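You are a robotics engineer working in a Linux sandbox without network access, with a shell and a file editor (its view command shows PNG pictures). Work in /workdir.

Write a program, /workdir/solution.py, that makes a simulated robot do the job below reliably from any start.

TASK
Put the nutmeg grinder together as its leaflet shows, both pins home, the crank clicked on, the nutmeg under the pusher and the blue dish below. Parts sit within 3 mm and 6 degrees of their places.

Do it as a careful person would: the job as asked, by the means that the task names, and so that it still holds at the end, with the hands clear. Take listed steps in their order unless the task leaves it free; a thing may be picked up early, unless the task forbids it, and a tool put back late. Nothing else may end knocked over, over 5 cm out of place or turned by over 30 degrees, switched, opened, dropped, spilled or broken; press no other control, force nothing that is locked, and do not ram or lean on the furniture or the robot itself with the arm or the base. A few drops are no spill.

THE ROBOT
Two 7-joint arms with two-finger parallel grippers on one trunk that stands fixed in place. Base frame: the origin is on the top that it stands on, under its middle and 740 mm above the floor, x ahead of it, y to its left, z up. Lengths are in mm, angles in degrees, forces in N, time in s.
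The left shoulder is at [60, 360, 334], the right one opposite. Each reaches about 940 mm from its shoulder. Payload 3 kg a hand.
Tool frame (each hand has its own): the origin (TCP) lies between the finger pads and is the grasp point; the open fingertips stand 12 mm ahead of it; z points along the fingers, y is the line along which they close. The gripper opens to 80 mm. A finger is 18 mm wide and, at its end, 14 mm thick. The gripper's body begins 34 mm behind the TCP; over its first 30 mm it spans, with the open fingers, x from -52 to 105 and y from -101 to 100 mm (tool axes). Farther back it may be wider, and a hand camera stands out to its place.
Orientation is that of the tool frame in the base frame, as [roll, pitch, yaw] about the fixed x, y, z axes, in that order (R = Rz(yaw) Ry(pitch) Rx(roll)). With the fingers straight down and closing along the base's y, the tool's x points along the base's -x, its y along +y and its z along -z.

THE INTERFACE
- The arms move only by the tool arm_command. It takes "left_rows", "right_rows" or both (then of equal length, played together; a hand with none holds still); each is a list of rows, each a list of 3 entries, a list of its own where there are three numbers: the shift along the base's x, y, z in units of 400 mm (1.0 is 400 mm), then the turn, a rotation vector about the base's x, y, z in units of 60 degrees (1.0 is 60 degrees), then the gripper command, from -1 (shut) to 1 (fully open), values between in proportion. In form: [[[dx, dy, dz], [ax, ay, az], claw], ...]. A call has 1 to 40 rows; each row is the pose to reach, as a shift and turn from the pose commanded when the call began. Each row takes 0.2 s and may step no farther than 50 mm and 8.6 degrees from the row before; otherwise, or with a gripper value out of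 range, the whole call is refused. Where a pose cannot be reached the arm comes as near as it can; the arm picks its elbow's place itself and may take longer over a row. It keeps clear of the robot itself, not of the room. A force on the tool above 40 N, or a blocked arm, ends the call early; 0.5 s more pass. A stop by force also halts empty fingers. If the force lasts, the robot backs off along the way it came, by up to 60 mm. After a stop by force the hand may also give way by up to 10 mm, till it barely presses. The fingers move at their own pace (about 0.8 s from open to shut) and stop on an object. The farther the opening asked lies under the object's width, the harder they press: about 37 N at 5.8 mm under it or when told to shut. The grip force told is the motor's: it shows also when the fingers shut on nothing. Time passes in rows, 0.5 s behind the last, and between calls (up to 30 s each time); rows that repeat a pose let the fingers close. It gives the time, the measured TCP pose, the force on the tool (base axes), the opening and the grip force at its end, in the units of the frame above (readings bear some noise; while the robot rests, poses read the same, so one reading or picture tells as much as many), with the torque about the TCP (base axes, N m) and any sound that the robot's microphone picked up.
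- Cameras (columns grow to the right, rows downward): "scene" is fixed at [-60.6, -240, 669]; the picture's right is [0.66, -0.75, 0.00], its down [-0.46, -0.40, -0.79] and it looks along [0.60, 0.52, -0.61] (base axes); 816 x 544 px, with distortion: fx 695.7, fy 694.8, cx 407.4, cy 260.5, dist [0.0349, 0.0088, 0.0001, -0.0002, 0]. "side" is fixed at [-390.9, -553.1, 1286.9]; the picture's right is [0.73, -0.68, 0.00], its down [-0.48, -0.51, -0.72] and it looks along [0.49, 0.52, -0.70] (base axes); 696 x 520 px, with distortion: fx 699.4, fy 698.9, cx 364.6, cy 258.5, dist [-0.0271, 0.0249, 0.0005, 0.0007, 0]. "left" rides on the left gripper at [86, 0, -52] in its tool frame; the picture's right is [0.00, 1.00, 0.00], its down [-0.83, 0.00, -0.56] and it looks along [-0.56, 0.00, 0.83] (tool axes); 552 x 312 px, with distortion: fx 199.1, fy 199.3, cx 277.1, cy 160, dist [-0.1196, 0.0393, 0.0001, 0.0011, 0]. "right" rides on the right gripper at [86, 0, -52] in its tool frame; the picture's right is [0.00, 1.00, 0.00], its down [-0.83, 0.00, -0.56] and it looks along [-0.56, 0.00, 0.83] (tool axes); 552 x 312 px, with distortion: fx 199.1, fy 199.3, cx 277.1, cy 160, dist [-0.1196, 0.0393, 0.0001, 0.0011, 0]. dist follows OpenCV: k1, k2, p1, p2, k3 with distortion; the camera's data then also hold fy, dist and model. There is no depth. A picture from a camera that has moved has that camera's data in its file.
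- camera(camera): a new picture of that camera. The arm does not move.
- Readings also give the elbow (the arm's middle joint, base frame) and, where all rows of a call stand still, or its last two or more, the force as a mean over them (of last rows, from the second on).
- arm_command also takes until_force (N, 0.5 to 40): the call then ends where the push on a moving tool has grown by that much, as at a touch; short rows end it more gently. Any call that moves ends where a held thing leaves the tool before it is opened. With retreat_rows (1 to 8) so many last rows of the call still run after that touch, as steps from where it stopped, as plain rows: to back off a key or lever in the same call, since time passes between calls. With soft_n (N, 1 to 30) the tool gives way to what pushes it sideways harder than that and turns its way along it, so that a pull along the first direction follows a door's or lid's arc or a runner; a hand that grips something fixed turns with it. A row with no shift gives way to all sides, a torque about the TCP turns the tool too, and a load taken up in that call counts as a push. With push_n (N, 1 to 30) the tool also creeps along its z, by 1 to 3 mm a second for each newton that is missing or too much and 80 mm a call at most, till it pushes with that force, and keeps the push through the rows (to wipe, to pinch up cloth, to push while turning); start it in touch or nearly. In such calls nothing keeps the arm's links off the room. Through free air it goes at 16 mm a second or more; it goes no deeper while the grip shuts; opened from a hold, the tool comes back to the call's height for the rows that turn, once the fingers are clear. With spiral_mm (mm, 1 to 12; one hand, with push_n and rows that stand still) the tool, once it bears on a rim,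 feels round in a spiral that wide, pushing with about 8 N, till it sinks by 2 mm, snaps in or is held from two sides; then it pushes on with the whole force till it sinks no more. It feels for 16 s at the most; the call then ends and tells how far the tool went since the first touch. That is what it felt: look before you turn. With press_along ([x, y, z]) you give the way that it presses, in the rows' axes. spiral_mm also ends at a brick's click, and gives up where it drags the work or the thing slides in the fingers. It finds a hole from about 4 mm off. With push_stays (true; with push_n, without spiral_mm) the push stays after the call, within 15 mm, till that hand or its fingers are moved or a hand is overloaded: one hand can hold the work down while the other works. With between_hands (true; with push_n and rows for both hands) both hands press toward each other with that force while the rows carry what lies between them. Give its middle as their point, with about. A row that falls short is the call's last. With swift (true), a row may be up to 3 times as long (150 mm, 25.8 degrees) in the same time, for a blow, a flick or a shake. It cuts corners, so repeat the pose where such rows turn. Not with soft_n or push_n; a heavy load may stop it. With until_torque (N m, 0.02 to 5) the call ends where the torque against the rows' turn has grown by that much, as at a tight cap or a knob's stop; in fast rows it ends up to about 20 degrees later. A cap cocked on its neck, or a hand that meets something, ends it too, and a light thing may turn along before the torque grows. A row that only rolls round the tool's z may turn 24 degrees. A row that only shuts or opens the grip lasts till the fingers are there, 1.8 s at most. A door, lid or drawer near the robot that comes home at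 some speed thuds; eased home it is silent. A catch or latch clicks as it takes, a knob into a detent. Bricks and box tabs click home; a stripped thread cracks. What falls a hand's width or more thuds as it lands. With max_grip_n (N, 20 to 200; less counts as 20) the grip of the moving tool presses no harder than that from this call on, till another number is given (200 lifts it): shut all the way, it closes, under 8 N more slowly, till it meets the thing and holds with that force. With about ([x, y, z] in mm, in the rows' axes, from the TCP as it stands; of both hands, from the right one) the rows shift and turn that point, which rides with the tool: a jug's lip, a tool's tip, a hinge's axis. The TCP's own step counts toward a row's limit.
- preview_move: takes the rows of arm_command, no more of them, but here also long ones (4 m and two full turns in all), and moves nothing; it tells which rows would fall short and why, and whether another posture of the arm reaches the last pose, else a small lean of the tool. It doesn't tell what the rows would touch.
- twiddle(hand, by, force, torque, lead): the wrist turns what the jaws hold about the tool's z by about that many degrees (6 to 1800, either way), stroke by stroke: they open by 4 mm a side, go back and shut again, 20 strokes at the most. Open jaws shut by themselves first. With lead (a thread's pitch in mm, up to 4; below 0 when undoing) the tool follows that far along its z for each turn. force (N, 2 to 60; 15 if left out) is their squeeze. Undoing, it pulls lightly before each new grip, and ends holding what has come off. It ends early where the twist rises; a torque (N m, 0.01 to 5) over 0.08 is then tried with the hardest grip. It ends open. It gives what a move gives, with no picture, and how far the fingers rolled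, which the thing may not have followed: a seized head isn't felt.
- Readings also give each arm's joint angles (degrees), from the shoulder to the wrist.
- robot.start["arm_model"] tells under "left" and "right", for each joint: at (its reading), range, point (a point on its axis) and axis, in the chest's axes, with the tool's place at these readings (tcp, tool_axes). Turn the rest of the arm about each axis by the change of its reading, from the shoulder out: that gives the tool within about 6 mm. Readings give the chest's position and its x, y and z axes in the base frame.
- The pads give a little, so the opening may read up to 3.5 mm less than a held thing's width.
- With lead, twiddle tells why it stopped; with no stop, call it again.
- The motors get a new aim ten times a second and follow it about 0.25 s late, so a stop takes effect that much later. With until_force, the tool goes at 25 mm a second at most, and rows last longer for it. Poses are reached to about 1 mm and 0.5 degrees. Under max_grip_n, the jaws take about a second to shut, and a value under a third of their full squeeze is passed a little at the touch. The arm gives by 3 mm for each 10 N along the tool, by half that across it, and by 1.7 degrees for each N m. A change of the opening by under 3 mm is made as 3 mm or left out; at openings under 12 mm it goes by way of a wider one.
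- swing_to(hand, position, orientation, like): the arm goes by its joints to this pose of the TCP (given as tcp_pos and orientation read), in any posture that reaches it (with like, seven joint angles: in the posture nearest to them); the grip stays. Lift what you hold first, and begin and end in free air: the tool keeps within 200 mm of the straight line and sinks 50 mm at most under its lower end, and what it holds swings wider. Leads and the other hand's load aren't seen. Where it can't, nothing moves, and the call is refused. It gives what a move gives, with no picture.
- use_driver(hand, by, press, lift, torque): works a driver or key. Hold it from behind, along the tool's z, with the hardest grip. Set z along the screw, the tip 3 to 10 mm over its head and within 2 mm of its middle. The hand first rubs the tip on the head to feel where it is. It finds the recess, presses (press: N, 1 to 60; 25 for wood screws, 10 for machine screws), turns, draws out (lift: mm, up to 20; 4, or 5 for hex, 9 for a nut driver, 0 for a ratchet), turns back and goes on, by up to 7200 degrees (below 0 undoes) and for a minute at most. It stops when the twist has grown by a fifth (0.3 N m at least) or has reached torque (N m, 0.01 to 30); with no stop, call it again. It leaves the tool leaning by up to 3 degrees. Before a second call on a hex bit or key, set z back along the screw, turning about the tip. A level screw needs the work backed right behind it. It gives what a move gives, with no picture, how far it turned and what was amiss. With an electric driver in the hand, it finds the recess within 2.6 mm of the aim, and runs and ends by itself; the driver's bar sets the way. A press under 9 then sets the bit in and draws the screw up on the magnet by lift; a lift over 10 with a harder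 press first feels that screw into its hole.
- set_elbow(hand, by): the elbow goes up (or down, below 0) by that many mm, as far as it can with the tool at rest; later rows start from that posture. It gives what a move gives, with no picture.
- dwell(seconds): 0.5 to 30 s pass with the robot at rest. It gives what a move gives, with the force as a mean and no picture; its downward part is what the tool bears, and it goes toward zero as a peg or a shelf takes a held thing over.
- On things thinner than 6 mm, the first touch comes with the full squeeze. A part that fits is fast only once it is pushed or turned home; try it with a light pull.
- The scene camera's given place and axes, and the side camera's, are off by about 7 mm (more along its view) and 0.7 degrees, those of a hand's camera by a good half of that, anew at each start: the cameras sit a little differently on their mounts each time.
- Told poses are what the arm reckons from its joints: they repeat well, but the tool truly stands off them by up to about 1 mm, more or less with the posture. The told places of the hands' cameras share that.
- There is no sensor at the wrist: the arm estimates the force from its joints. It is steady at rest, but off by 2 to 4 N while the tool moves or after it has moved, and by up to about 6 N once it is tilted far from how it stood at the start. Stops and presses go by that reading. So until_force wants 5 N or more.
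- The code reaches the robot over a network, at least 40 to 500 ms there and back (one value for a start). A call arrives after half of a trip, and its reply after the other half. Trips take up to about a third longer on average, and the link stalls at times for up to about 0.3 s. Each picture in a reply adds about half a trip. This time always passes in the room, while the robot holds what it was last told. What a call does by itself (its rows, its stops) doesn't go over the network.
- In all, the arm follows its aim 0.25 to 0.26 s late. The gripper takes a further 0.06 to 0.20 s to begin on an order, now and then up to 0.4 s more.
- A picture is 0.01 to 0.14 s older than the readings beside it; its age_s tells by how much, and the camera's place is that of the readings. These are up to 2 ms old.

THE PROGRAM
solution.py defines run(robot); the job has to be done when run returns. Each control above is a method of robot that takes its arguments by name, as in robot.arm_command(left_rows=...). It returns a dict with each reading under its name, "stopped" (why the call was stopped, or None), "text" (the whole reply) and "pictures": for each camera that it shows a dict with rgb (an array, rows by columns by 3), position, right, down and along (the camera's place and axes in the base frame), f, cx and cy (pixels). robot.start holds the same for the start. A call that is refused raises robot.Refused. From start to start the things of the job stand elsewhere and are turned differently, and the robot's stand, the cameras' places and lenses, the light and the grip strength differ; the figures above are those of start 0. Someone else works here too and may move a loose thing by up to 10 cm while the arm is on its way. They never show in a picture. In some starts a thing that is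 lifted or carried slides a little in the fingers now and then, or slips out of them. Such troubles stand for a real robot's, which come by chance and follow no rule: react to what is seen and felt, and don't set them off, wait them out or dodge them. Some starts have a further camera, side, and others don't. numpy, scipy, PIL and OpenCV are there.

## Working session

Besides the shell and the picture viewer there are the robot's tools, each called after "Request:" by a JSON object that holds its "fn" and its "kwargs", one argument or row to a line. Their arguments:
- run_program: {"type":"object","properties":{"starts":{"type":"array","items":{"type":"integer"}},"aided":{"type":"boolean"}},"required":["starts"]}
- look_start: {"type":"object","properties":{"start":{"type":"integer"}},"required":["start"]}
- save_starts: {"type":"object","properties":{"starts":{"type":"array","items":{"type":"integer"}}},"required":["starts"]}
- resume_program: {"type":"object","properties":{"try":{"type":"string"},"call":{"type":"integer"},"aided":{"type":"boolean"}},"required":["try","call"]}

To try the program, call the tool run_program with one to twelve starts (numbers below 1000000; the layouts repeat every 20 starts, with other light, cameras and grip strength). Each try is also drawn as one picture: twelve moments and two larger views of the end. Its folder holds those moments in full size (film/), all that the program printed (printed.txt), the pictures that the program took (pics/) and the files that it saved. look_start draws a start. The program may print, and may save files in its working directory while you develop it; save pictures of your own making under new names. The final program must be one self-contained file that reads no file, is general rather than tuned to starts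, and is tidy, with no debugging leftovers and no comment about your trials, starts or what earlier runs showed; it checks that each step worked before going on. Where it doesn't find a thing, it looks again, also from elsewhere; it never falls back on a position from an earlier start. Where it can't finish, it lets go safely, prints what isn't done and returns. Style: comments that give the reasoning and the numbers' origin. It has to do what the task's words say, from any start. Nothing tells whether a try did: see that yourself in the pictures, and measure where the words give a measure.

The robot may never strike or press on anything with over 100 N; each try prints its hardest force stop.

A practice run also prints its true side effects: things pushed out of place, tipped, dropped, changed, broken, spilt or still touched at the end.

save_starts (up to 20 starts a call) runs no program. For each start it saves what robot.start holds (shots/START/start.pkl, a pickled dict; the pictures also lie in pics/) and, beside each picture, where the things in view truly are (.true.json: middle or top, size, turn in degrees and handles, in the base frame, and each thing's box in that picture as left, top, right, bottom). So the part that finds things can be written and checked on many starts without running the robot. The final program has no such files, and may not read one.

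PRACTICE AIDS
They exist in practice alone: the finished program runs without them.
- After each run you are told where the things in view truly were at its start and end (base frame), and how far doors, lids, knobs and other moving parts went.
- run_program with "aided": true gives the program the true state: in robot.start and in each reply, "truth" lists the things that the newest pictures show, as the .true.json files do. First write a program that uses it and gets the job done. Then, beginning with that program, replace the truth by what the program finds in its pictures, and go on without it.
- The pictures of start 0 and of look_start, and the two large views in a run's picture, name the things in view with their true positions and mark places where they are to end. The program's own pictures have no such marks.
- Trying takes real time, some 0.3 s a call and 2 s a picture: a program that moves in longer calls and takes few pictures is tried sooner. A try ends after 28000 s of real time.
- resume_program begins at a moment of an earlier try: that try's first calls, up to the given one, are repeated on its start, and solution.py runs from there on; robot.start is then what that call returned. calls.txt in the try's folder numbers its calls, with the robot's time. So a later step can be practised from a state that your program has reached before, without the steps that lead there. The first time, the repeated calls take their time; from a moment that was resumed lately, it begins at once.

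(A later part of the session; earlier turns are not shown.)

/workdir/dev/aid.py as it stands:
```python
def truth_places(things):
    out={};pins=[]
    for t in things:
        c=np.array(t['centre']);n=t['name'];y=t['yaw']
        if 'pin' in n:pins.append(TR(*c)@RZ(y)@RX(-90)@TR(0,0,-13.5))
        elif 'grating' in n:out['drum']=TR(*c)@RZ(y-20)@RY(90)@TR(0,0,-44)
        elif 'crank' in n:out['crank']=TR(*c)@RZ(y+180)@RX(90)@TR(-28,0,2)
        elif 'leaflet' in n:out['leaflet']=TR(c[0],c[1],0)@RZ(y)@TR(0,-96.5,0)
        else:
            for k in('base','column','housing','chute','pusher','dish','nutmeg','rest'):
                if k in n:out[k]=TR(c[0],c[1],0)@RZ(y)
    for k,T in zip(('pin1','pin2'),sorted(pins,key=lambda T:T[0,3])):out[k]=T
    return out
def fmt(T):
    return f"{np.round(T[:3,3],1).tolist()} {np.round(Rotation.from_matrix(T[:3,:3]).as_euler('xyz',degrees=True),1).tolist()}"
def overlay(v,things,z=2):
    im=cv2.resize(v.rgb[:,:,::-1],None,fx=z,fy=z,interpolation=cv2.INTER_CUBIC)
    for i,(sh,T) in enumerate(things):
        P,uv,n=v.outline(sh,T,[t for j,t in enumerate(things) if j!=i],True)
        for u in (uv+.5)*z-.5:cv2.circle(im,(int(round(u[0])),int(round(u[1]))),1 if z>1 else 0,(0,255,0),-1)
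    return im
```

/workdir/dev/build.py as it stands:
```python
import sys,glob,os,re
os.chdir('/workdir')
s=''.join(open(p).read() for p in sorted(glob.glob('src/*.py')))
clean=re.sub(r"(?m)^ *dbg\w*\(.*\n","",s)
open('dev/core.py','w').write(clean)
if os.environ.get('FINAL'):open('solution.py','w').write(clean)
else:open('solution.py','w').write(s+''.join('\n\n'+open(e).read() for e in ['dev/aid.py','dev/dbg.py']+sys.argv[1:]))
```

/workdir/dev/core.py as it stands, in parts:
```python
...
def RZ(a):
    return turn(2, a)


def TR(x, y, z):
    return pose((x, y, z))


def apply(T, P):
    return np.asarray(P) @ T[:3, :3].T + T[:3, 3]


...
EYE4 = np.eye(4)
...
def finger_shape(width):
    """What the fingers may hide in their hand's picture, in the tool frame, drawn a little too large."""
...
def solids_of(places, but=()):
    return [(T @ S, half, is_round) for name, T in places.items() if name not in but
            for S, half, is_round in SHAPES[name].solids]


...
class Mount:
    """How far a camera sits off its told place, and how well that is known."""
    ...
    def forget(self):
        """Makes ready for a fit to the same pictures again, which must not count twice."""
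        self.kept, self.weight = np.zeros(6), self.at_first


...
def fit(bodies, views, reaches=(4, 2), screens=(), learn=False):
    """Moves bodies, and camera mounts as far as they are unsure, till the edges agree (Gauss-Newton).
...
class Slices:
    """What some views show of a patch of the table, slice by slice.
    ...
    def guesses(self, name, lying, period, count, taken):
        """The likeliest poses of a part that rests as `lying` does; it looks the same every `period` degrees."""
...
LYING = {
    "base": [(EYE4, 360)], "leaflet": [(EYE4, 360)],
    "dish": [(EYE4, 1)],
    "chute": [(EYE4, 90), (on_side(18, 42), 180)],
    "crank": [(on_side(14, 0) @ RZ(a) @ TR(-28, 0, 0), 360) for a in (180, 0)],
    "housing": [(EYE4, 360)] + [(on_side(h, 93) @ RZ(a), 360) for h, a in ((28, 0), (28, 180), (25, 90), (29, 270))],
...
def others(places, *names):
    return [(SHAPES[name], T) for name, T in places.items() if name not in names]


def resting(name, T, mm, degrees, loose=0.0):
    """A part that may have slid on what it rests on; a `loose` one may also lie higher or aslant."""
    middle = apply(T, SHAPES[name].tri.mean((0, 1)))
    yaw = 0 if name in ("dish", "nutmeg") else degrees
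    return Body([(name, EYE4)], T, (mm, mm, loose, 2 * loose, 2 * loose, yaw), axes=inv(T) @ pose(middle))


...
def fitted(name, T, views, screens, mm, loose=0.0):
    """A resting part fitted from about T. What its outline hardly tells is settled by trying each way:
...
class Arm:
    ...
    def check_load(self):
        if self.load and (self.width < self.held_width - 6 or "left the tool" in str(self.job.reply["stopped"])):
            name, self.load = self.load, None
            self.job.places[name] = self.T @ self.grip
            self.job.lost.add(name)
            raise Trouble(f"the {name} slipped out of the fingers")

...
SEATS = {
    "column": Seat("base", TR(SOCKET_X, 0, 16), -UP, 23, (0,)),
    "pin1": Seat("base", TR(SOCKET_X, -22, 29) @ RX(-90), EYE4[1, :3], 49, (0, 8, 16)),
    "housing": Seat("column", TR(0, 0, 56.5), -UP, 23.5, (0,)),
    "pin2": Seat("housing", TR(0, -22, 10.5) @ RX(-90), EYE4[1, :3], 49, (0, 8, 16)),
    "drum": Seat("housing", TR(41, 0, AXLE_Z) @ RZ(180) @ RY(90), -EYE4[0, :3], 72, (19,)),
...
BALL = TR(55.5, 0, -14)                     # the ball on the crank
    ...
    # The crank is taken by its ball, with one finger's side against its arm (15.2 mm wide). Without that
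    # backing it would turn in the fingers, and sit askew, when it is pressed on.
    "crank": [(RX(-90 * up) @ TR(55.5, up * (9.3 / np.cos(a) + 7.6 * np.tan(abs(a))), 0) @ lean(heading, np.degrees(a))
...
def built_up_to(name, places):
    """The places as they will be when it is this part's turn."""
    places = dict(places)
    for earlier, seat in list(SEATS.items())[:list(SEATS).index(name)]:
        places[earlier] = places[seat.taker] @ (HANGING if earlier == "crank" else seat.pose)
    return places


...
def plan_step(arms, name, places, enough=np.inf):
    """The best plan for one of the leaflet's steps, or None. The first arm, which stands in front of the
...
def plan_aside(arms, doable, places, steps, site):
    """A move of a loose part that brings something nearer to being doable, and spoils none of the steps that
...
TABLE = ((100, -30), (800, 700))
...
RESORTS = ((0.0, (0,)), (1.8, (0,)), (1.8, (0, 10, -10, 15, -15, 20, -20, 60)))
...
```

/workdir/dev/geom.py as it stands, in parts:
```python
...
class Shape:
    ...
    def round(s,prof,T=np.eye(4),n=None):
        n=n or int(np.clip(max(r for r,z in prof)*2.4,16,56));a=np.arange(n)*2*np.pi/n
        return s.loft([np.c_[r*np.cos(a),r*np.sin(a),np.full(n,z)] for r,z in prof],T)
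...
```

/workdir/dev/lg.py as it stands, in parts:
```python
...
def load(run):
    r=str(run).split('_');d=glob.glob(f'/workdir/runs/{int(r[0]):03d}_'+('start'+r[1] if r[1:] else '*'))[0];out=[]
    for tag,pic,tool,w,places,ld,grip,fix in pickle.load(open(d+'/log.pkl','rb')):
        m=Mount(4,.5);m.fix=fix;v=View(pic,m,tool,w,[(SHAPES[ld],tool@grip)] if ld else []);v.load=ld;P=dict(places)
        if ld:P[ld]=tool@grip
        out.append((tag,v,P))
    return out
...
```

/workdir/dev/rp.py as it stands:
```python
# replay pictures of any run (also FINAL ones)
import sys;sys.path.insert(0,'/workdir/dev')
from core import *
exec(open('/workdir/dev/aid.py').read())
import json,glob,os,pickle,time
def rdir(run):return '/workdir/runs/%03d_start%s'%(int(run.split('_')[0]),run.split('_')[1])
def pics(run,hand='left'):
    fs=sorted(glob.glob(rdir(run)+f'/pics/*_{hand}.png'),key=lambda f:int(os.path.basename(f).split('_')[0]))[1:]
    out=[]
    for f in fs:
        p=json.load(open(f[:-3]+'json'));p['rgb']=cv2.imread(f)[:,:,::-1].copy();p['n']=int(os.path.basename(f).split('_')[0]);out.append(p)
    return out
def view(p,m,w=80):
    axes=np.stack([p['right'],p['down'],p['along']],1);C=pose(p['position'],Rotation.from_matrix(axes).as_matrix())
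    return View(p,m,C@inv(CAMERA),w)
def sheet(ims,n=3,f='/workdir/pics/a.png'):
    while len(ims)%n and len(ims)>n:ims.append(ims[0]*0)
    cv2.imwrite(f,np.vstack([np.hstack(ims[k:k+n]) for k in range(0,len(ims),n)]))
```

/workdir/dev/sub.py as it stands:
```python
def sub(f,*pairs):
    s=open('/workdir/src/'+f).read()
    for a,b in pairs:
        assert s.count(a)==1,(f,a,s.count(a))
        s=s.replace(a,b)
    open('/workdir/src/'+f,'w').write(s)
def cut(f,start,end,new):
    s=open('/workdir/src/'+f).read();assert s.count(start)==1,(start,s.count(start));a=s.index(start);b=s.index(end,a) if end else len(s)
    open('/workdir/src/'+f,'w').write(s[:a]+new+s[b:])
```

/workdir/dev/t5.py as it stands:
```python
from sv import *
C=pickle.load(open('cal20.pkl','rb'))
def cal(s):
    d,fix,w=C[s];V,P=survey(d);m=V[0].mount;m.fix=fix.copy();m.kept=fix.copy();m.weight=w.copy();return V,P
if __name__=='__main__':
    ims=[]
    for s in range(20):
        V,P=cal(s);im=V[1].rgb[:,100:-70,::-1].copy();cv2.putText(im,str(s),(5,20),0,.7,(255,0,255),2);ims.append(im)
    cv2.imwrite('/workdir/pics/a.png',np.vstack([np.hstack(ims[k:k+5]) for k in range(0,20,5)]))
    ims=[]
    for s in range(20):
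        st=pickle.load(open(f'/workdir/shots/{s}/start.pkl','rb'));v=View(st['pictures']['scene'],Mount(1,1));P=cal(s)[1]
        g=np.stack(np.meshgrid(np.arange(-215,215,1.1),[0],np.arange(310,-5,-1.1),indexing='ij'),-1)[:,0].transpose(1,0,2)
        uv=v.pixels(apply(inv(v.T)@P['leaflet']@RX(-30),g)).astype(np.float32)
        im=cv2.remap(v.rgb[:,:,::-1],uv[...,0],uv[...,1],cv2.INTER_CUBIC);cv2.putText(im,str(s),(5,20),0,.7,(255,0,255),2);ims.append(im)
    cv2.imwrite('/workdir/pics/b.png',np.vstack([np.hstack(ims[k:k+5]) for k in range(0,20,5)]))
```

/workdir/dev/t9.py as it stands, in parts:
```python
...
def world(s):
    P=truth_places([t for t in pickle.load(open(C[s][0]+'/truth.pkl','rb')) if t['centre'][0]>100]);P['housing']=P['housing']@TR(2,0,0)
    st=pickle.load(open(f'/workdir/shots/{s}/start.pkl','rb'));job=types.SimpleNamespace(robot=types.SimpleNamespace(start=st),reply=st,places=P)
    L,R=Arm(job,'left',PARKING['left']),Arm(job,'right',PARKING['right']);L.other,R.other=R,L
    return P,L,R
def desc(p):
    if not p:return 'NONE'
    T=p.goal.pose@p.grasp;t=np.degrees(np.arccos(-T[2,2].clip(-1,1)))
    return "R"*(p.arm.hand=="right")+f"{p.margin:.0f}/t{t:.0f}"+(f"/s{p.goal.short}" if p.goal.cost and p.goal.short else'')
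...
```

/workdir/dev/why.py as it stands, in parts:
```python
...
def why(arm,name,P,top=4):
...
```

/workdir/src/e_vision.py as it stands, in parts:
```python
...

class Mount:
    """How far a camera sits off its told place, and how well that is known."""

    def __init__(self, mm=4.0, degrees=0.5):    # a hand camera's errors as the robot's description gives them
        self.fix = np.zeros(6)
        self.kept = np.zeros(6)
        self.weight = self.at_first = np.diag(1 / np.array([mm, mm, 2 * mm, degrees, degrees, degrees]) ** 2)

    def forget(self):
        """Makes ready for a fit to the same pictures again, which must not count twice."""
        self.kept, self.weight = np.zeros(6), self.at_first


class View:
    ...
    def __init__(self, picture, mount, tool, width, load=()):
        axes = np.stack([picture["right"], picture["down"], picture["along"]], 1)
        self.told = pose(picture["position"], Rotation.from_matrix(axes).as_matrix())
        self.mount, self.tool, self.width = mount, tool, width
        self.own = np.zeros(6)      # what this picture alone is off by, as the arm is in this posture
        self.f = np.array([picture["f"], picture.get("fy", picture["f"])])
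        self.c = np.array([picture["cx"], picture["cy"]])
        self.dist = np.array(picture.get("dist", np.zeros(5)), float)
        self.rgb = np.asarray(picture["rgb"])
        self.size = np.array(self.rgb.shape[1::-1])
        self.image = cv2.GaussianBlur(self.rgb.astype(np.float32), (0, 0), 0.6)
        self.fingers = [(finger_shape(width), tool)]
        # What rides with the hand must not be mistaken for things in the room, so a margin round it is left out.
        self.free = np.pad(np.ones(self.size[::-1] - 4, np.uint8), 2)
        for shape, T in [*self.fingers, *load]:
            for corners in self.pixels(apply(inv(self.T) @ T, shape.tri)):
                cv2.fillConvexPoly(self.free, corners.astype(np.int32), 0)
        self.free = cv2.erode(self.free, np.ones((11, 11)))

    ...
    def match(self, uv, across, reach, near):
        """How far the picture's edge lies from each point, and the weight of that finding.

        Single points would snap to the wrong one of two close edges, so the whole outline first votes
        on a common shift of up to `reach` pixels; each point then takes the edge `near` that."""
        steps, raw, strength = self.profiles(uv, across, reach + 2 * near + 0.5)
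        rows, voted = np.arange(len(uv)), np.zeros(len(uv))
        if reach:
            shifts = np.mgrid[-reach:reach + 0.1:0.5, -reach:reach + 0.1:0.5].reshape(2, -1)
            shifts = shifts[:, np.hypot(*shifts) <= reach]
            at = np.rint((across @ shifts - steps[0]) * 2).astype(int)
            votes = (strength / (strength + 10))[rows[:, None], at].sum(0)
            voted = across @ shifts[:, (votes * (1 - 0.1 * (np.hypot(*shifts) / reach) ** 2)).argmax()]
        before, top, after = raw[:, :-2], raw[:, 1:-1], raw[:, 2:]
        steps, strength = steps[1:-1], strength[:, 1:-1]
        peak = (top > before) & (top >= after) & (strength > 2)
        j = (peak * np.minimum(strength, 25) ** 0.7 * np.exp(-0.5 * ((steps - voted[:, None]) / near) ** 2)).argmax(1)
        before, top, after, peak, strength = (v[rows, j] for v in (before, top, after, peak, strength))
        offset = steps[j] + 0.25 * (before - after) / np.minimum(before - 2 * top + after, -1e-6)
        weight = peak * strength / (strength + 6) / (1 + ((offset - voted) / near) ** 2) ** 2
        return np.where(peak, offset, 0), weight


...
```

View /workdir/pics/a.png

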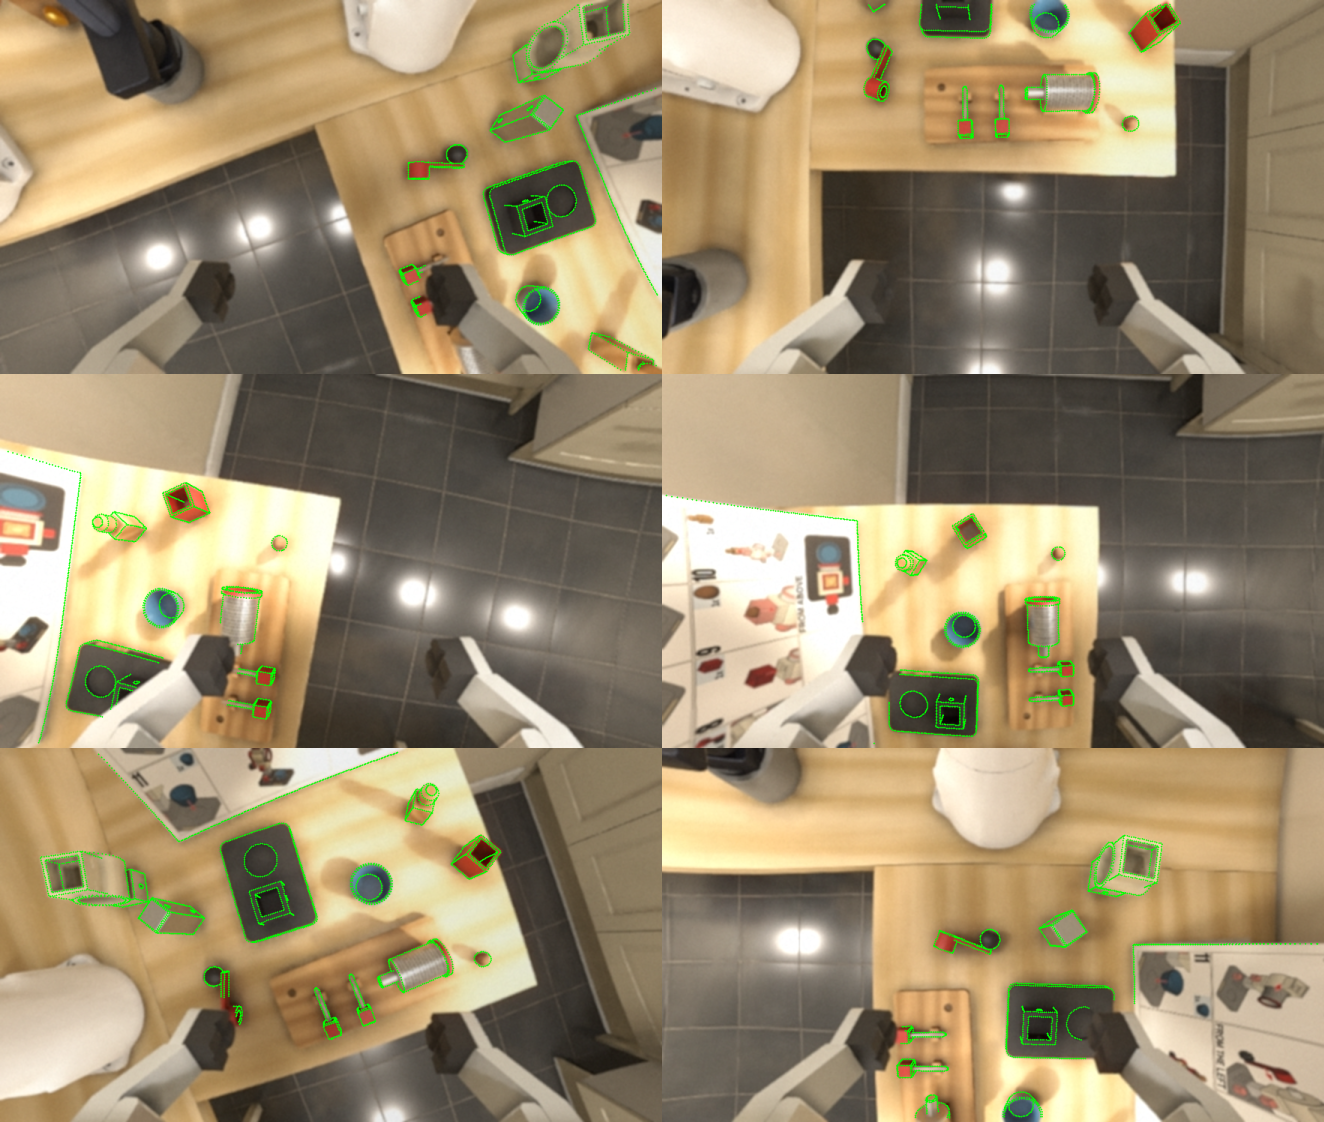

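Request:
{"fn": "save_starts", "kwargs": {
  "starts": [20,21,22,23,24,25,26,27,28,29]
}}

```text
shots/20: start.pkl, pics/000_scene.true.json, pics/000_right.true.json, pics/000_left.true.json, pics/000_side.true.json
shots/21: start.pkl, pics/000_scene.true.json, pics/000_right.true.json, pics/000_left.true.json, pics/000_side.true.json
shots/22: start.pkl, pics/000_scene.true.json, pics/000_right.true.json, pics/000_left.true.json, pics/000_side.true.json
shots/23: start.pkl, pics/000_scene.true.json, pics/000_right.true.json, pics/000_left.true.json, pics/000_side.true.json
shots/24: start.pkl, pics/000_scene.true.json, pics/000_right.true.json, pics/000_left.true.json, pics/000_side.true.json
shots/25: start.pkl, pics/000_scene.true.json, pics/000_right.true.json, pics/000_left.true.json, pics/000_side.true.json
shots/26: start.pkl, pics/000_scene.true.json, pics/000_right.true.json, pics/000_left.true.json, pics/000_side.true.json
shots/27: start.pkl, pics/000_scene.true.json, pics/000_right.true.json, pics/000_left.true.json, pics/000_side.true.json
shots/28: start.pkl, pics/000_scene.true.json, pics/000_right.true.json, pics/000_left.true.json, pics/000_side.true.json
shots/29: start.pkl, pics/000_scene.true.json, pics/000_right.true.json, pics/000_left.true.json, pics/000_side.true.json
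```

```bash
cd /workdir/dev && cat t9.py why.py res.py; ls ../shots/0 ../shots/0/pics; python3 -c "
import pickle;C=pickle.load(open('cal20.pkl','rb'));print({s:C[s][0] for s in C})"
```

```text
from t5 import *
import time,types
def world(s):
    P=truth_places([t for t in pickle.load(open(C[s][0]+'/truth.pkl','rb')) if t['centre'][0]>100]);P['housing']=P['housing']@TR(2,0,0)
    st=pickle.load(open(f'/workdir/shots/{s}/start.pkl','rb'));job=types.SimpleNamespace(robot=types.SimpleNamespace(start=st),reply=st,places=P)
    L,R=Arm(job,'left',PARKING['left']),Arm(job,'right',PARKING['right']);L.other,R.other=R,L
    return P,L,R
def desc(p):
    if not p:return 'NONE'
    T=p.goal.pose@p.grasp;t=np.degrees(np.arccos(-T[2,2].clip(-1,1)))
    return "R"*(p.arm.hand=="right")+f"{p.margin:.0f}/t{t:.0f}"+(f"/s{p.goal.short}" if p.goal.cost and p.goal.short else'')
def sim(s,P,L,R):
    t=time.time();A=(L,R);S=plan_site(A,P);o=[f'{s} {time.time()-t:.0f}s base {P["base"][:2,3].round()} {yaw_of(P["base"]):.0f}']
    def fix(doable,site,tag):
        for r in RESORTS:
            for a in A:a.daring,a.swivels=r
            if fix1(doable,site,tag):return True
    def fix1(doable,site,tag):
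        for _ in range(5):
            if doable(P):return True
            t=time.time();p=plan_aside(A,doable,P,list(SEATS),site);o.append(f'[{tag}: {p and p.name} {desc(p)} {p and p.goal.pose[:2,3].round()} {time.time()-t:.0f}s]')
            if not p:return False
            P[p.name]=p.goal.pose
    if S is not None and fix(lambda P:plan_shift(A,'base',S,P),S,'base'):
        o.append(f'-> {S[:2,3].round()} {yaw_of(S):.0f} {desc(plan_shift(A,"base",S,P))}');P['base']=S
    for n in SEATS:fix(lambda P:lack(A,[n],P)<UNDOABLE,P['base'],n)
    for n in SEATS:
        st=built_up_to(n,P)
        for k,r in enumerate(RESORTS):
            for a in A:a.daring,a.swivels=r
            p=plan_step(A,n,st)
            if p:break
        o.append(n[:4]+' '+desc(p)+'!'*k)
    print(' '.join(o),flush=True)
if __name__=='__main__':
  for s in map(int,sys.argv[1:]):sim(s,*world(s))
from t9 import *
import collections
def cause(arm,Ts,width,P,name,sw=0):
    """least margin and its cause for each choice; Ts list of stacks"""
    n=len(Ts[0]);out=[(99,'')]*n
    def upd(v,c):
        for i in range(n):
            if v[i]<out[i][0]:out[i]=(v[i],c if isinstance(c,str) else c[i])
    for s,T in enumerate(Ts):
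        q,room=arm.chain.solve(T,sw);lim=np.minimum(q-arm.chain.limits[:,0],arm.chain.limits[:,1]-q)
        upd(room-JOINT_ROOM,['noIK' if r<=-99 else f'q{l.argmin()+1}' if l.min()<=r+1e-6 else 'qx' for r,l in zip(room,lim)])
        ok=room>0;H=placed(T,HAND);F=placed(T,finger_balls(width));LK=arm.links(q)
        groups={k:solids_of({k:v}) for k,v in P.items() if k!=name};groups['other']=arm.other.as_solids(arm.other.parked);groups['table']=[]
        if 'leaflet' in groups:groups['wall']=groups['leaflet'][1:];groups['leaflet']=groups['leaflet'][:1]
        for k,S in groups.items():
            tb=k=='table';upd(distance(H,S,table=tb),'H-'+k);upd(4*distance(F,S,table=tb),'F-'+k);upd(np.where(ok,distance(LK,S,table=tb),99),'L-'+k)
        upd(distance(H,arm.pedestals(),table=False),'H-ped')
    return out
def why(arm,name,P,top=4):
    tab=[g for g in GRASPS[kind(name)] if distance(placed(g[0][None],HAND),SHAPES[name].solids,table=False)[0]>0];G=np.array([g[0] for g in tab]);w=max(g[1] for g in tab)
    al=P[name]@np.array(ALIKE.get(kind(name),[EYE4]));T=(al[:,None]@G).reshape(-1,4,4)
    pick=cause(arm,[T,T@TR(0,0,-BACK),TR(0,0,LIFT)@T],min(w+GAPE,80),P,name);pick=[(m,c) if S[2,2]<-.2 else(-99,'up') for (m,c),S in zip(pick,T)]
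    bp=[max(pick[j::len(G)]) for j in range(len(G))]
    put=[max(x) for x in zip(*[cause(arm,[g.pose@G,pose(entry(g))@g.pose@G,g.pose@G@TR(0,0,-BACK)],w+SLACKEN,P,name) for g in goals_for(name,P)])]
    t=lambda j:round(np.degrees(np.arccos(-(P[name]@G[j])[2,2].clip(-1,1))))
    f=lambda x:f'{x[0]:.0f} {x[1]}'
    print(' ',arm.hand,name,P[name][:2,3].round(),'pick:',[(j,t(j),f(bp[j])) for j in sorted(range(len(G)),key=lambda j:-bp[j][0])[:top]])
    print('      put:',[(j,t(j),f(put[j])) for j in sorted(range(len(G)),key=lambda j:-put[j][0])[:top]])
    print('      both:',[(j,t(j),f(bp[j]),f(put[j])) for j in sorted(range(len(G)),key=lambda j:-min(bp[j][0],put[j][0]))[:top]])
if __name__=='__main__':
  for a in sys.argv[1:]:
    s,name=a.split(':')[:2];P,L,R=world(int(s));print(a,'base',P['base'][:2,3].round(),round(yaw_of(P['base'])),'leaflet',P['leaflet'][:2,3].round())
    if a.count(':')>1:x,y,t=map(float,a.split(':')[2].split(','));P['base']=TR(x,y,0)@RZ(t)
    P=built_up_to(name,P)
    for arm in(L,R):
        why(arm,name,P,3)
        if name=='crank':
            print('      pushes',len(plan_pushes(arm.other,'drum',P,0)))
# python3 dev/res.py RUN_START CALL  -> dev/state.py with resumed(robot)
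import sys,pickle,glob,os,numpy as np
r,s=sys.argv[1].split('_');n=int(sys.argv[2]);d=f'/workdir/runs/{int(r):03d}_start{s}'
st=pickle.load(open(f'/workdir/shots/{int(s)%20}/start.pkl','rb'))
if os.path.exists(d+'/states.pkl'):
    S=pickle.load(open(d+'/states.pkl','rb'));x=S.get(n+1,S[n])
    for a,b in zip(x['arms'],S[n]['arms']):a['opening']=b['opening']
    x['job']['calls']=n
else:
    L=[l for l in pickle.load(open(d+'/log.pkl','rb')) if int(l[0].split()[0])<=n];tag,pic,tool,w,places,ld,grip,fix=L[-1]
    W=np.diag(1/np.array([.2,.2,.3,.06,.06,.06])**2);fx=sorted({tuple(l[7]) for l in L[12:]},key=lambda f:f!=tuple(fix));hand=sys.argv[3]
    arms=[dict(mount=dict(fix=np.array(f),kept=np.array(f),weight=W)) for f in fx];arms[0].update(load=ld,grip=grip,taken=grip,held_width=w,opening=0.)
    x=dict(job=dict(places=places,calls=n),arms=arms if hand=='left' else arms[::-1])
x['model']=st['arm_model']
open('/workdir/dev/state.py','w').write(f"""STATE=pickle.loads(bytes.fromhex('{pickle.dumps(x).hex()}'))
def resumed(robot):
    robot.start.setdefault('arm_model',STATE['model']);robot.start.setdefault('chest position',[0,0,334])
    j=Job(robot);vars(j).update(STATE['job'])
    for a,b in zip(j.arms,STATE['arms']):
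        b=dict(b);vars(a.mount).update(b.pop('mount'));vars(a).update(b)
    return j
""")
../shots/0:
pics
start.pkl

../shots/0/pics:
000_left.json
000_left.png
000_left.true.json
000_right.json
000_right.png
000_right.true.json
000_scene.json
000_scene.png
000_scene.true.json
000_side.json
000_side.png
000_side.true.json
{0: '/workdir/runs/024_start0', 1: '/workdir/runs/023_start1', 2: '/workdir/runs/024_start2', 3: '/workdir/runs/024_start3', 4: '/workdir/runs/024_start4', 5: '/workdir/runs/024_start5', 6: '/workdir/runs/024_start6', 7: '/workdir/runs/024_start7', 8: '/workdir/runs/024_start8', 9: '/workdir/runs/024_start9', 10: '/workdir/runs/025_start10', 11: '/workdir/runs/023_start11', 12: '/workdir/runs/025_start12', 13: '/workdir/runs/025_start13', 14: '/workdir/runs/025_start14', 15: '/workdir/runs/025_start15', 16: '/workdir/runs/025_start16', 17: '/workdir/runs/025_start17', 18: '/workdir/runs/025_start18', 19: '/workdir/runs/025_start19'}
```

```bash
cd /workdir/dev && cat > ds.py <<'E'
# survey data set: truth and six views per start
from rp import *
C20=pickle.load(open('/workdir/dev/cal20.pkl','rb'))
def truth(s):
    P=truth_places([t for t in pickle.load(open(C20[s%20][0]+'/truth.pkl','rb')) if t['centre'][0]>100]);P['housing']=P['housing']@TR(2,0,0);return P
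def runs():
    out={}
    for s in range(20):out[s]=C20[s][0]
    for d in sorted(glob.glob('/workdir/runs/0[5-9]*_start*')+glob.glob('/workdir/runs/1*_start*')):
        s=int(d.split('start')[1])
        if s>=20 and s not in out and len(glob.glob(d+'/pics/*_left.png'))>6:out[s]=d
    return out
def survey(s,m,n=6):
    d=runs()[s];b=os.path.basename(d);return [view(p,m) for p in pics(f'{int(b[:3])}_{s}')[:n]]
def calibrate(places,m,views,reaches):
    bodies={n:resting(n,T,3,3) for n,T in places.items() if n!='leaflet'};m.forget();fit(list(bodies.values()),views,reaches,learn=True);places.update({n:b.T for n,b in bodies.items()})
    return bodies
E
cat > t42.py <<'E'
from ds import *
def sharp(v):
    g=v.image.mean(2);co=cv2.GaussianBlur(g,(0,0),1.5)
    f,c=(np.hypot(cv2.Sobel(a,-1,1,0),cv2.Sobel(a,-1,0,1)) for a in(g,co))
    k=f>np.quantile(f,.99);return f[k].sum()/c[k].sum()
def noise(v):
    g=v.rgb.astype(np.float32).mean(2);d=np.abs(cv2.Laplacian(g,-1));return np.median(d[(g>40)&(g<240)])
for s in runs():
    m=Mount();V=survey(s,m);P=truth(s);calibrate(P,m,V,(8,4));B=calibrate(P,m,V,(3,))
    print(s,'sh %.2f±%.2f noise %.1f mean %d sat %.2f'%(np.mean([sharp(v) for v in V]),np.std([sharp(v) for v in V]),np.mean([noise(v) for v in V]),np.mean([v.rgb.mean() for v in V]),np.mean([(v.rgb.max(2)>250).mean() for v in V])),' '.join(f'{n[:3]}{b.score*100:.0f}' for n,b in B.items()),'avg %.2f'%np.mean([b.score for b in B.values()]),flush=True)
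E
export OMP_NUM_THREADS=1 OPENBLAS_NUM_THREADS=1; python3 t42.py | sort -k3
```

```text
8 sh 1.47±0.03 noise 1.8 mean 147 sat 0.09 bas54 col44 hou49 dru44 chu49 nut74 pus43 dis44 cra56 res41 pin52 pin47 avg 0.50
23 sh 1.48±0.03 noise 2.7 mean 135 sat 0.08 bas55 col40 hou48 dru49 chu49 nut64 pus43 dis45 cra59 res39 pin51 pin50 avg 0.49
29 sh 1.48±0.03 noise 4.7 mean 121 sat 0.00 bas59 col42 hou51 dru45 chu45 nut69 pus39 dis44 cra59 res40 pin47 pin52 avg 0.49
6 sh 1.51±0.02 noise 5.4 mean 143 sat 0.07 bas58 col43 hou53 dru49 chu49 nut71 pus43 dis48 cra53 res46 pin51 pin51 avg 0.51
20 sh 1.56±0.03 noise 2.1 mean 132 sat 0.03 bas65 col48 hou57 dru46 chu48 nut72 pus41 dis51 cra58 res49 pin54 pin54 avg 0.54
1 sh 1.56±0.04 noise 4.8 mean 131 sat 0.04 bas65 col44 hou53 dru51 chu55 nut66 pus47 dis47 cra61 res50 pin52 pin51 avg 0.53
10 sh 1.57±0.03 noise 2.7 mean 137 sat 0.04 bas63 col46 hou57 dru49 chu53 nut70 pus46 dis45 cra60 res48 pin50 pin52 avg 0.53
13 sh 1.60±0.03 noise 3.3 mean 136 sat 0.03 bas66 col46 hou57 dru52 chu53 nut72 pus48 dis44 cra62 res50 pin54 pin49 avg 0.54
7 sh 1.62±0.03 noise 1.8 mean 127 sat 0.02 bas64 col49 hou60 dru49 chu51 nut73 pus49 dis48 cra65 res45 pin53 pin54 avg 0.55
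0 sh 1.64±0.04 noise 2.4 mean 138 sat 0.01 bas69 col53 hou60 dru50 chu57 nut79 pus51 dis51 cra62 res50 pin54 pin54 avg 0.58
12 sh 1.64±0.05 noise 3.8 mean 126 sat 0.01 bas66 col55 hou59 dru52 chu52 nut75 pus53 dis50 cra58 res43 pin52 pin52 avg 0.56
21 sh 1.65±0.06 noise 3.8 mean 126 sat 0.04 bas70 col48 hou53 dru53 chu63 nut75 pus54 dis53 cra64 res52 pin54 pin54 avg 0.58
16 sh 1.66±0.04 noise 3.3 mean 140 sat 0.12 bas64 col59 hou52 dru52 chu49 nut65 pus54 dis52 cra60 res53 pin47 pin54 avg 0.55
15 sh 1.67±0.04 noise 2.3 mean 145 sat 0.08 bas71 col52 hou60 dru51 chu53 nut74 pus52 dis51 cra67 res52 pin55 pin54 avg 0.58
3 sh 1.69±0.04 noise 5.0 mean 137 sat 0.12 bas63 col50 hou54 dru56 chu59 nut75 pus51 dis48 cra65 res49 pin52 pin54 avg 0.57
5 sh 1.71±0.05 noise 3.1 mean 134 sat 0.01 bas71 col53 hou59 dru52 chu60 nut78 pus57 dis52 cra67 res53 pin55 pin58 avg 0.60
24 sh 1.74±0.05 noise 4.4 mean 127 sat 0.10 bas67 col52 hou60 dru57 chu61 nut81 pus53 dis50 cra60 res56 pin53 pin52 avg 0.59
17 sh 1.79±0.04 noise 3.1 mean 135 sat 0.02 bas65 col55 hou61 dru58 chu63 nut80 pus52 dis54 cra69 res59 pin59 pin55 avg 0.61
11 sh 1.81±0.04 noise 2.2 mean 141 sat 0.01 bas65 col52 hou57 dru60 chu65 nut80 pus53 dis56 cra70 res56 pin56 pin58 avg 0.61
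22 sh 1.81±0.05 noise 2.7 mean 129 sat 0.00 bas69 col51 hou59 dru59 chu67 nut80 pus58 dis53 cra64 res58 pin57 pin56 avg 0.61
9 sh 1.83±0.04 noise 2.9 mean 143 sat 0.02 bas70 col56 hou63 dru59 chu66 nut81 pus57 dis50 cra72 res60 pin56 pin59 avg 0.63
14 sh 1.83±0.05 noise 3.8 mean 119 sat 0.08 bas70 col53 hou63 dru53 chu67 nut64 pus57 dis54 cra66 res58 pin53 pin55 avg 0.59
25 sh 1.84±0.05 noise 2.4 mean 141 sat 0.07 bas74 col55 hou63 dru56 chu65 nut82 pus60 dis54 cra69 res57 pin58 pin56 avg 0.62
27 sh 1.85±0.05 noise 5.3 mean 127 sat 0.01 bas69 col56 hou64 dru56 chu65 nut80 pus58 dis56 cra69 res58 pin59 pin58 avg 0.62
4 sh 1.86±0.03 noise 3.7 mean 126 sat 0.05 bas69 col56 hou63 dru62 chu69 nut79 pus58 dis54 cra63 res59 pin58 pin57 avg 0.62
28 sh 1.86±0.06 noise 5.7 mean 124 sat 0.06 bas67 col56 hou65 dru56 chu67 nut73 pus57 dis56 cra63 res55 pin55 pin55 avg 0.60
19 sh 1.86±0.07 noise 3.2 mean 142 sat 0.18 bas72 col57 hou64 dru55 chu72 nut83 pus62 dis55 cra69 res55 pin56 pin59 avg 0.63
2 sh 1.89±0.05 noise 2.8 mean 124 sat 0.00 bas70 col56 hou61 dru61 chu78 nut76 pus60 dis55 cra66 res61 pin59 pin59 avg 0.64
18 sh 1.95±0.06 noise 2.7 mean 131 sat 0.00 bas65 col59 hou63 dru63 chu74 nut79 pus60 dis55 cra65 res58 pin62 pin59 avg 0.64
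26 sh 1.96±0.06 noise 2.4 mean 119 sat 0.00 bas71 col55 hou65 dru64 chu73 nut82 pus59 dis57 cra64 res63 pin60 pin60 avg 0.65
```

```bash
cd /workdir && for n in column pin1 housing pin2 drum crank chute nutmeg pusher dish; do echo -n "$n: "; grep -h "^done $n" runs/04[5-9]_*/dbg.txt runs/05*/dbg.txt | sed 's/.*\[\s*\([-0-9.]*\) .*/\1/' | sort -n | tr '\n' ' '; echo; done; cd dev; cat > t43.py <<'E'
from why import *
s=6;P,L,R=world(s);P['base']=TR(421,331,0)@RZ(-2);P['chute']=TR(552,278,0)@RZ(-45)
P=built_up_to('crank',P);A=(L,R)
for k,ly in enumerate(LYING['crank']):
  for yaw in(-122,58):
    P['crank']=TR(292,258,0)@RZ(yaw)@ly[0];print(k,yaw,'ball',apply(P['crank']@BALL,[0,0,0]).round(),'hub',P['crank'][:3,3].round())
print(fmt(world(s)[0]['crank']),fmt(world(s)[0]['crank']@BALL))
P['crank']=TR(292,258,0)@RZ(-122+101)@TR(-323,-151,0)@world(s)[0]['crank'];print(fmt(P['crank']),fmt(P['crank']@BALL))
for r in RESORTS:
    for a in A:a.daring,a.swivels=r
    t=time.time();p=plan_step(A,'crank',P);print(desc(p),time.time()-t)
    if not p:
        q=plan_aside(A,lambda P:plan_step(A,'crank',P),P,list(SEATS)[5:],P['base']);print('aside',q and (q.name,desc(q),fmt(q.goal.pose)),time.time()-t)
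for a in A:why(a,'crank',P)
E
export OMP_NUM_THREADS=1 OPENBLAS_NUM_THREADS=1; python3 t43.py
```

```text
column: -0.4 0.1 0.1 0.2 0.4 0.5 0.5 0.5 0.6 0.8 0.8 0.9 1.2 1.4 1.5 1.7 1.7 1.7 
pin1: -0.2 -0.2 -0.1 -0.1 -0.1 -0.1 -0.1 -0. -0. -0. 0. 0. 0. 0. 0.1 0.1 0.2 1.1 
housing: -1.5 -1.4 -1.3 -1.1 -0.7 -0.7 -0.6 -0.5 -0.5 -0.5 -0.5 -0.3 -0.2 -0.1 -0.1 -0. -0. 0. 
pin2: -0.4 -0. 0. 0. 0. 0.1 0.2 0.2 0.2 0.3 0.3 0.3 0.3 0.4 0.4 0.4 0.5 0.6 
drum: -0.4 -0.4 -0.3 -0.3 -0.2 -0.2 -0. 0. 0. 0.6 0.7 0.9 0.9 1. 1. 1.2 1.3 5. 6.6 
crank: -0.2 -0.2 0.1 0.2 0.2 0.3 0.4 0.4 0.4 0.4 0.4 0.5 0.5 0.6 0.7 0.8 1.2 
chute: 0.1 0.5 0.8 0.9 1. 1. 1.2 1.3 1.4 1.4 1.5 1.5 1.7 1.8 1.9 2. 2.1 
nutmeg: -0.8 -0.4 -0.1 -0.1 -0. 0. 0.1 0.2 0.2 0.3 0.4 0.5 0.5 0.6 0.7 1.3 1.4 
pusher: -2. -1.7 -1.6 -1.5 -1.3 -1.3 -1.1 -1.1 -1.1 -0.8 -0.8 -0.7 -0.7 -0.6 -0.5 -0.3 -0.2 0.2 0.7 0.8 
dish: -1.1 -0.9 -0.8 -0.6 -0.5 -0.5 -0.5 -0.4 -0.4 -0.3 -0.3 -0.3 -0.3 -0.3 -0.2 -0.1 0.1 
0 -122 ball [295. 289.  14.] hub [277. 234.  14.]
0 58 ball [289. 227.  14.] hub [307. 282.  14.]
1 -122 ball [266. 242.  14.] hub [307. 282.  14.]
1 58 ball [318. 274.  14.] hub [277. 234.  14.]
[319.6, 123.1, 14.0] [90.0, 0.0, 79.0] [316.5, 180.3, 14.0] [90.0, 0.0, 79.0]
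[278.9, 233.2, 14.0] [90.0, 0.0, 58.0] [296.4, 287.7, 14.0] [90.0, 0.0, 58.0]
NONE 0.4980292320251465
aside None 80.30941653251648
NONE 0.5292181968688965
aside None 90.76160287857056
R2/t31 1.5387308597564697
  left crank [279. 233.] pick: [(5, 6, '-24 qx'), (4, 6, '-24 qx'), (12, 0, '-28 H-drum'), (13, 0, '-28 H-drum')]
      put: [(41, 42, '9 L-table'), (40, 42, '9 L-table'), (22, 174, '6 H-housing'), (23, 174, '6 H-housing')]
      both: [(5, 6, '-24 qx', '0 q4'), (4, 6, '-24 qx', '0 q4'), (12, 0, '-28 H-drum', '3 q4'), (13, 0, '-28 H-drum', '3 q4')]
  right crank [279. 233.] pick: [(8, 18, '-4 H-drum'), (0, 12, '-11 H-drum'), (1, 12, '-11 H-drum'), (16, 24, '-14 L-other')]
      put: [(10, 162, '23 q7'), (2, 168, '20 H-housing'), (11, 162, '15 H-housing'), (6, 174, '15 H-housing')]
      both: [(8, 18, '-4 H-drum', '11 L-other'), (0, 12, '-11 H-drum', '9 L-other'), (1, 12, '-11 H-drum', '9 L-other'), (16, 24, '-14 L-other', '3 qx')]
```

```bash
cd /workdir && for f in runs/04[2-9]_*/dbg.txt runs/05*/dbg.txt; do o=$(grep -h "^TROUBLE\|^take\|^refound" $f | awk '/^take/{last=$2;printf "%s", (t?" take:"$2:""); t=0; next} /^refound/{printf " [%s %s %s %s]",$2,$3,$4,$5; next} {t=1; $1=""; printf " |%s", $0}'); [ -n "$o" ] && echo "$(dirname $f | cut -d/ -f2):$o" | sed 's/ in the fingers//g; s/ out of the fingers//g; s/the //g' | cut -c1-520; done
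```

```text
042_start0: | nutmeg right arm finds no clear way 457 take:nutmeg | nutmeg right arm did not get where it was sent (out of reach) 484 take:nutmeg | nutmeg it sits 3.9 mm and 1.7 degrees off 557 | nutmeg hands have no room for it 573 | nutmeg hands have no room for it 589 | nutmeg hands have no room for it 607 | nutmeg hands have no room for it 623 | nutmeg hands have no room for it 643
042_start1: | chute chute does not go in 541 [dish [578.3, 437.6, 0.5]] take:chute | pusher it sits 3.3 mm and 1.9 degrees off 719 take:pusher
042_start3: | crank left arm finds no clear way 413 take:chute | pusher it sits 2.8 mm and 1.0 degrees off 604 take:pusher
042_start6: | nutmeg nutmeg has slid 574 take:nutmeg
043_start6: | nutmeg nutmeg has slid 529 take:nutmeg | pusher pusher has slid 638 take:pusher | pusher pusher has slid 684 take:pusher
045_start10: | drum drum is not seen on grinder 312 [drum False was [475.7,] [drum False was [475.7,] [drum False was [475.7,] | drum not found: drum 372 [drum False was [475.7,] [drum False was [475.7,] [drum False was [475.7,] | drum not found: drum 421 [drum False was [475.7,] [drum False was [475.7,] [drum False was [475.7,] | drum not found: drum 477 [drum False was [475.7,] [drum False was [475.7,] [drum False was [475.7,] | drum not found: drum 524 [drum False was [475.7,] [drum False was [475.7,] [drum Fals
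046_start15: | chute not where it was: chute 434 [chute [255.5, 326.6, -0.3]] take:chute
046_start7: | making room not where it was: chute 54 [chute [473.2, 247.6, -0.1]] take:column | drum it sits 5.0 mm short, 0.6 mm aside and 1.4 degrees askew 357 take:crank | crank crank slipped 421 [crank [244.6, 229.2, 13.3]] take:crank | crank right arm finds no clear way 445 take:crank | crank crank has slid 484 take:crank | crank crank slipped 529 [crank [248.7, 226.6, 13.6]] take:crank
047_start18: | making room hands have no room for it 71 | making room hands have no room for it 89 | making room hands have no room for it 106 | making room hands have no room for it 123 | making room hands have no room for it 138 | making room hands have no room for it 155 | making room hands have no room for it 170 | making room hands have no room for it 190
047_start8: | housing not where it was: housing 238 [housing [612.1, 360.7, 0.3]] take:housing | crank hand has no room to bring crank in 481 take:crank
050_start18: | making room left arm finds no clear way 73 | making room hands have no room for it 93 | making room hands have no room for it 109 | making room hands have no room for it 129 | making room hands have no room for it 147 | making room hands have no room for it 165 | making room hands have no room for it 184 | making room hands have no room for it 201
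051_start13: | chute not where it was: base 414 take:chute | nutmeg right arm did not get where it was sent (out of reach) 492 take:nutmeg
051_start18: | looking base has moved between pictures 45 take:column | making room fingers met something on their way to housing 169 take:base | making room fingers met something on their way to housing 251 take:housing | making room fingers met something on their way to housing 303 take:housing | making room fingers met something on their way to housing 355 take:housing | making room fingers met something on their way to housing 408 take:housing | drum it sits 6.6 mm short, 0.4 mm aside and 0.5 degrees askew 767 
051_start5: | looking base has moved between pictures 47 take:housing | pin1 pin1 has slid 234 take:pin1 | dish dish slipped 731 [dish [627.4, 313.2, -0.1]] take:dish
```

```bash
cd /workdir/dev && cat > t44.py <<'E'
from ds import *
def sharp(v):
    g=v.image.mean(2);co=cv2.GaussianBlur(g,(0,0),1.5)
    f,c=(np.hypot(cv2.Sobel(a,-1,1,0),cv2.Sobel(a,-1,0,1)) for a in(g,co))
    k=f>np.quantile(f,.99);return f[k].sum()/c[k].sum()
for s in range(20,30):
    o=[]
    for h in('left','right'):
        a=np.array([sharp(view(p,Mount())) for p in pics(f'54_{s}',h)[:70]])
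        o.append(f'{h} first {np.median(a[:6 if h=="left" else 3]):.2f} all {np.median(a):.2f} [{a.min():.2f} {a.max():.2f}] n{len(a)}')
    print(s,*o,flush=True)
E
export OMP_NUM_THREADS=1 OPENBLAS_NUM_THREADS=1; python3 t44.py
```

```text
20 left first 1.56 all 1.56 [1.50 1.74] n70 right first 1.73 all 1.73 [1.56 1.83] n19
21 left first 1.66 all 1.68 [1.55 1.89] n70 right first 2.02 all 2.05 [1.70 2.29] n11
22 left first 1.82 all 1.84 [1.70 2.20] n70 right first 1.78 all 1.77 [1.60 1.98] n19
23 left first 1.47 all 1.47 [1.42 1.53] n70 right first 1.76 all 1.84 [1.62 2.22] n11
24 left first 1.76 all 1.74 [1.62 2.07] n70 right first 1.84 all 1.78 [1.61 1.87] n22
25 left first 1.84 all 1.86 [1.76 2.31] n70 right first 1.70 all 1.71 [1.59 1.82] n29
26 left first 1.98 all 1.96 [1.78 2.40] n70 right first 1.93 all 1.85 [1.67 1.97] n20
27 left first 1.86 all 1.89 [1.71 2.30] n70 right first 1.78 all 1.77 [1.65 1.87] n19
28 left first 1.86 all 1.94 [1.74 2.26] n70 right first 1.67 all 1.80 [1.59 1.97] n12
29 left first 1.47 all 1.48 [1.40 1.73] n70 right first 1.50 all 1.49 [1.46 1.53] n11
```

```bash
cd /workdir/dev && python3 - <<'E'
from sub import *
sub('e_vision.py',('''        self.weight = self.at_first = np.diag(1 / np.array([mm, mm, 2 * mm, degrees, degrees, degrees]) ** 2)
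''','''        self.weight = self.at_first = np.diag(1 / np.array([mm, mm, 2 * mm, degrees, degrees, degrees]) ** 2)
        self.sharpness = []     # of each of its pictures
'''),
('''class Mount:
    """How far a camera sits off its told place, and how well that is known."""
''','''def sharpness(image):
    """How much steeper the strongest edges are than in a copy blurred by 1.5 pixels; 1.7 for an average camera."""
    grey = image.mean(2)
    fine, coarse = (np.hypot(cv2.Sobel(a, -1, 1, 0), cv2.Sobel(a, -1, 0, 1))
                    for a in (grey, cv2.GaussianBlur(grey, (0, 0), 1.5)))
    strongest = fine >= np.quantile(fine, 0.99)
    return (fine[strongest].sum() + 1) / (coarse[strongest].sum() + 1)


class Mount:
    """How far a camera sits off its told place, how well that is known, and how sharp its pictures are."""
'''),
('''        self.fingers = [(finger_shape(width), tool)]
''','''        mount.sharpness.append(sharpness(self.image))
        self.fingers = [(finger_shape(width), tool)]
'''),
('''        return np.where(peak, offset, 0), weight
''','''        # All weights grow in step with a camera's sharpness; that is taken out, so one set of limits serves any.
        return np.where(peak, offset, 0), weight * 1.7 / np.median(self.mount.sharpness)
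'''))
E
cd .. && python3 dev/build.py && cd dev && cat > t45.py <<'E'
from ds import *
for s in list(runs())[int(sys.argv[1])::int(sys.argv[2])]:
    m=Mount();V=survey(s,m);P=truth(s);calibrate(P,m,V,(8,4));B=calibrate(P,m,V,(3,));S=Slices(V,*TABLE,1.5);o=[];t=time.time()
    for n in LYING:
        if n in('pin2','leaflet'):continue
        gs=sorted([g for ly,per in LYING[n] for g in S.guesses(n,ly,per,12,solids_of(P,but=['rest'] if n in('pin1','drum') else []))],key=lambda g:-g[0])[:8]
        sc=[(b.score,g,b.points,b.T) for g,T in gs for b in[fitted(n,T,V,others(P,n),4,2)] if b.points>30]
        f=max(sc,key=lambda x:x[0],default=(0,0,0,EYE4));o.append(f'{n[:3]}{B[n].score*100:.0f}/{f[0]*100:.0f}'+(f'@{f[3][0,3]:.0f},{f[3][1,3]:.0f}' if f[0]>.4 else ''))
    print(s,*o,f'{time.time()-t:.0f}s',flush=True)
E
export OMP_NUM_THREADS=1 OPENBLAS_NUM_THREADS=1; (timeout 560 python3 t45.py 0 3 > o1.txt & timeout 560 python3 t45.py 2 3 > o2.txt; wait); cat o1.txt o2.txt
```

```text
0 bas71/22 dis53/0 chu59/29 cra64/37 hou62/27 pin55/44@386,133 dru51/0 col55/30 pus52/29 nut81/41@330,169 11s
3 bas64/26 dis49/0 chu60/29 cra66/39 hou55/30 pin52/47@448,246 dru57/34 col51/38 pus52/31 nut76/43@346,287 12s
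6 bas65/32 dis54/0 chu54/31 cra59/38 hou59/29 pin57/48@432,147 dru55/34 col48/38 pus49/38 nut79/41@385,194 12s
9 bas65/22 dis47/0 chu62/29 cra67/33 hou59/22 pin53/43@387,98 dru55/31 col53/30 pus54/32 nut76/33 12s
12 bas68/31 dis51/0 chu53/25 cra61/35 hou61/33 pin54/44@418,204 dru54/30 col57/29 pus55/33 nut78/33 12s
15 bas72/24 dis52/0 chu54/27 cra68/35 hou61/26 pin56/44@384,143 dru52/27 col53/31 pus53/32 nut76/36 12s
18 bas57/26 dis48/0 chu64/29 cra57/28 hou55/21 pin54/50@404,133 dru55/25 col51/29 pus52/25 nut69/33 12s
21 bas71/27 dis54/0 chu64/24 cra66/36 hou54/28 pin55/49@417,254 dru54/32 col49/38 pus55/33 nut76/39 12s
24 bas65/28 dis48/0 chu59/30 cra58/29 hou58/23 pin52/45@426,140 dru55/30 col50/32 pus52/31 nut78/36 12s
27 bas64/29 dis51/0 chu59/29 cra63/34 hou59/22 pin54/42@435,128 dru51/27 col51/34 pus53/29 nut73/32 11s
2 bas63/25 dis49/0 chu69/26 cra59/26 hou54/23 pin53/48@414,144 dru55/23 col50/26 pus54/29 nut68/32 11s
5 bas71/22 dis51/0 chu60/27 cra67/33 hou58/21 pin54/47@528,168 dru51/24 col52/33 pus56/29 nut78/36 11s
8 bas62/26 dis51/0 chu57/28 cra65/36 hou57/20 pin60/54@431,227 dru51/32 col51/38 pus49/29 nut85/44@382,272 11s
11 bas61/20 dis52/0 chu60/23 cra65/21 hou53/20 pin52/41@415,52 dru56/22 col49/27 pus50/32 nut74/32 13s
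14 bas65/30 dis50/0 chu62/29 cra61/29 hou59/23 pin49/43@443,140 dru49/27 col49/31 pus53/29 nut59/34 12s
17 bas62/23 dis51/0 chu60/28 cra65/33 hou57/25 pin56/52@433,101 dru55/32 col52/30 pus49/31 nut75/34 12s
20 bas71/23 dis57/0 chu52/27 cra63/34 hou63/24 pin59/46@387,132 dru50/23 col52/37 pus44/29 nut78/41@331,169 12s
23 bas63/24 dis52/0 chu56/37 cra68/40@163,27 hou56/23 pin59/49@397,242 dru56/30 col46/41@183,97 pus49/26 nut74/42@347,286 12s
26 bas61/22 dis49/0 chu63/27 cra55/27 hou56/18 pin52/40@432,146 dru55/33 col47/28 pus51/26 nut71/40 12s
29 bas68/29 dis51/0 chu52/31 cra68/28 hou59/30 pin55/50@388,97 dru52/27 col49/33 pus46/34 nut80/40 12s
```

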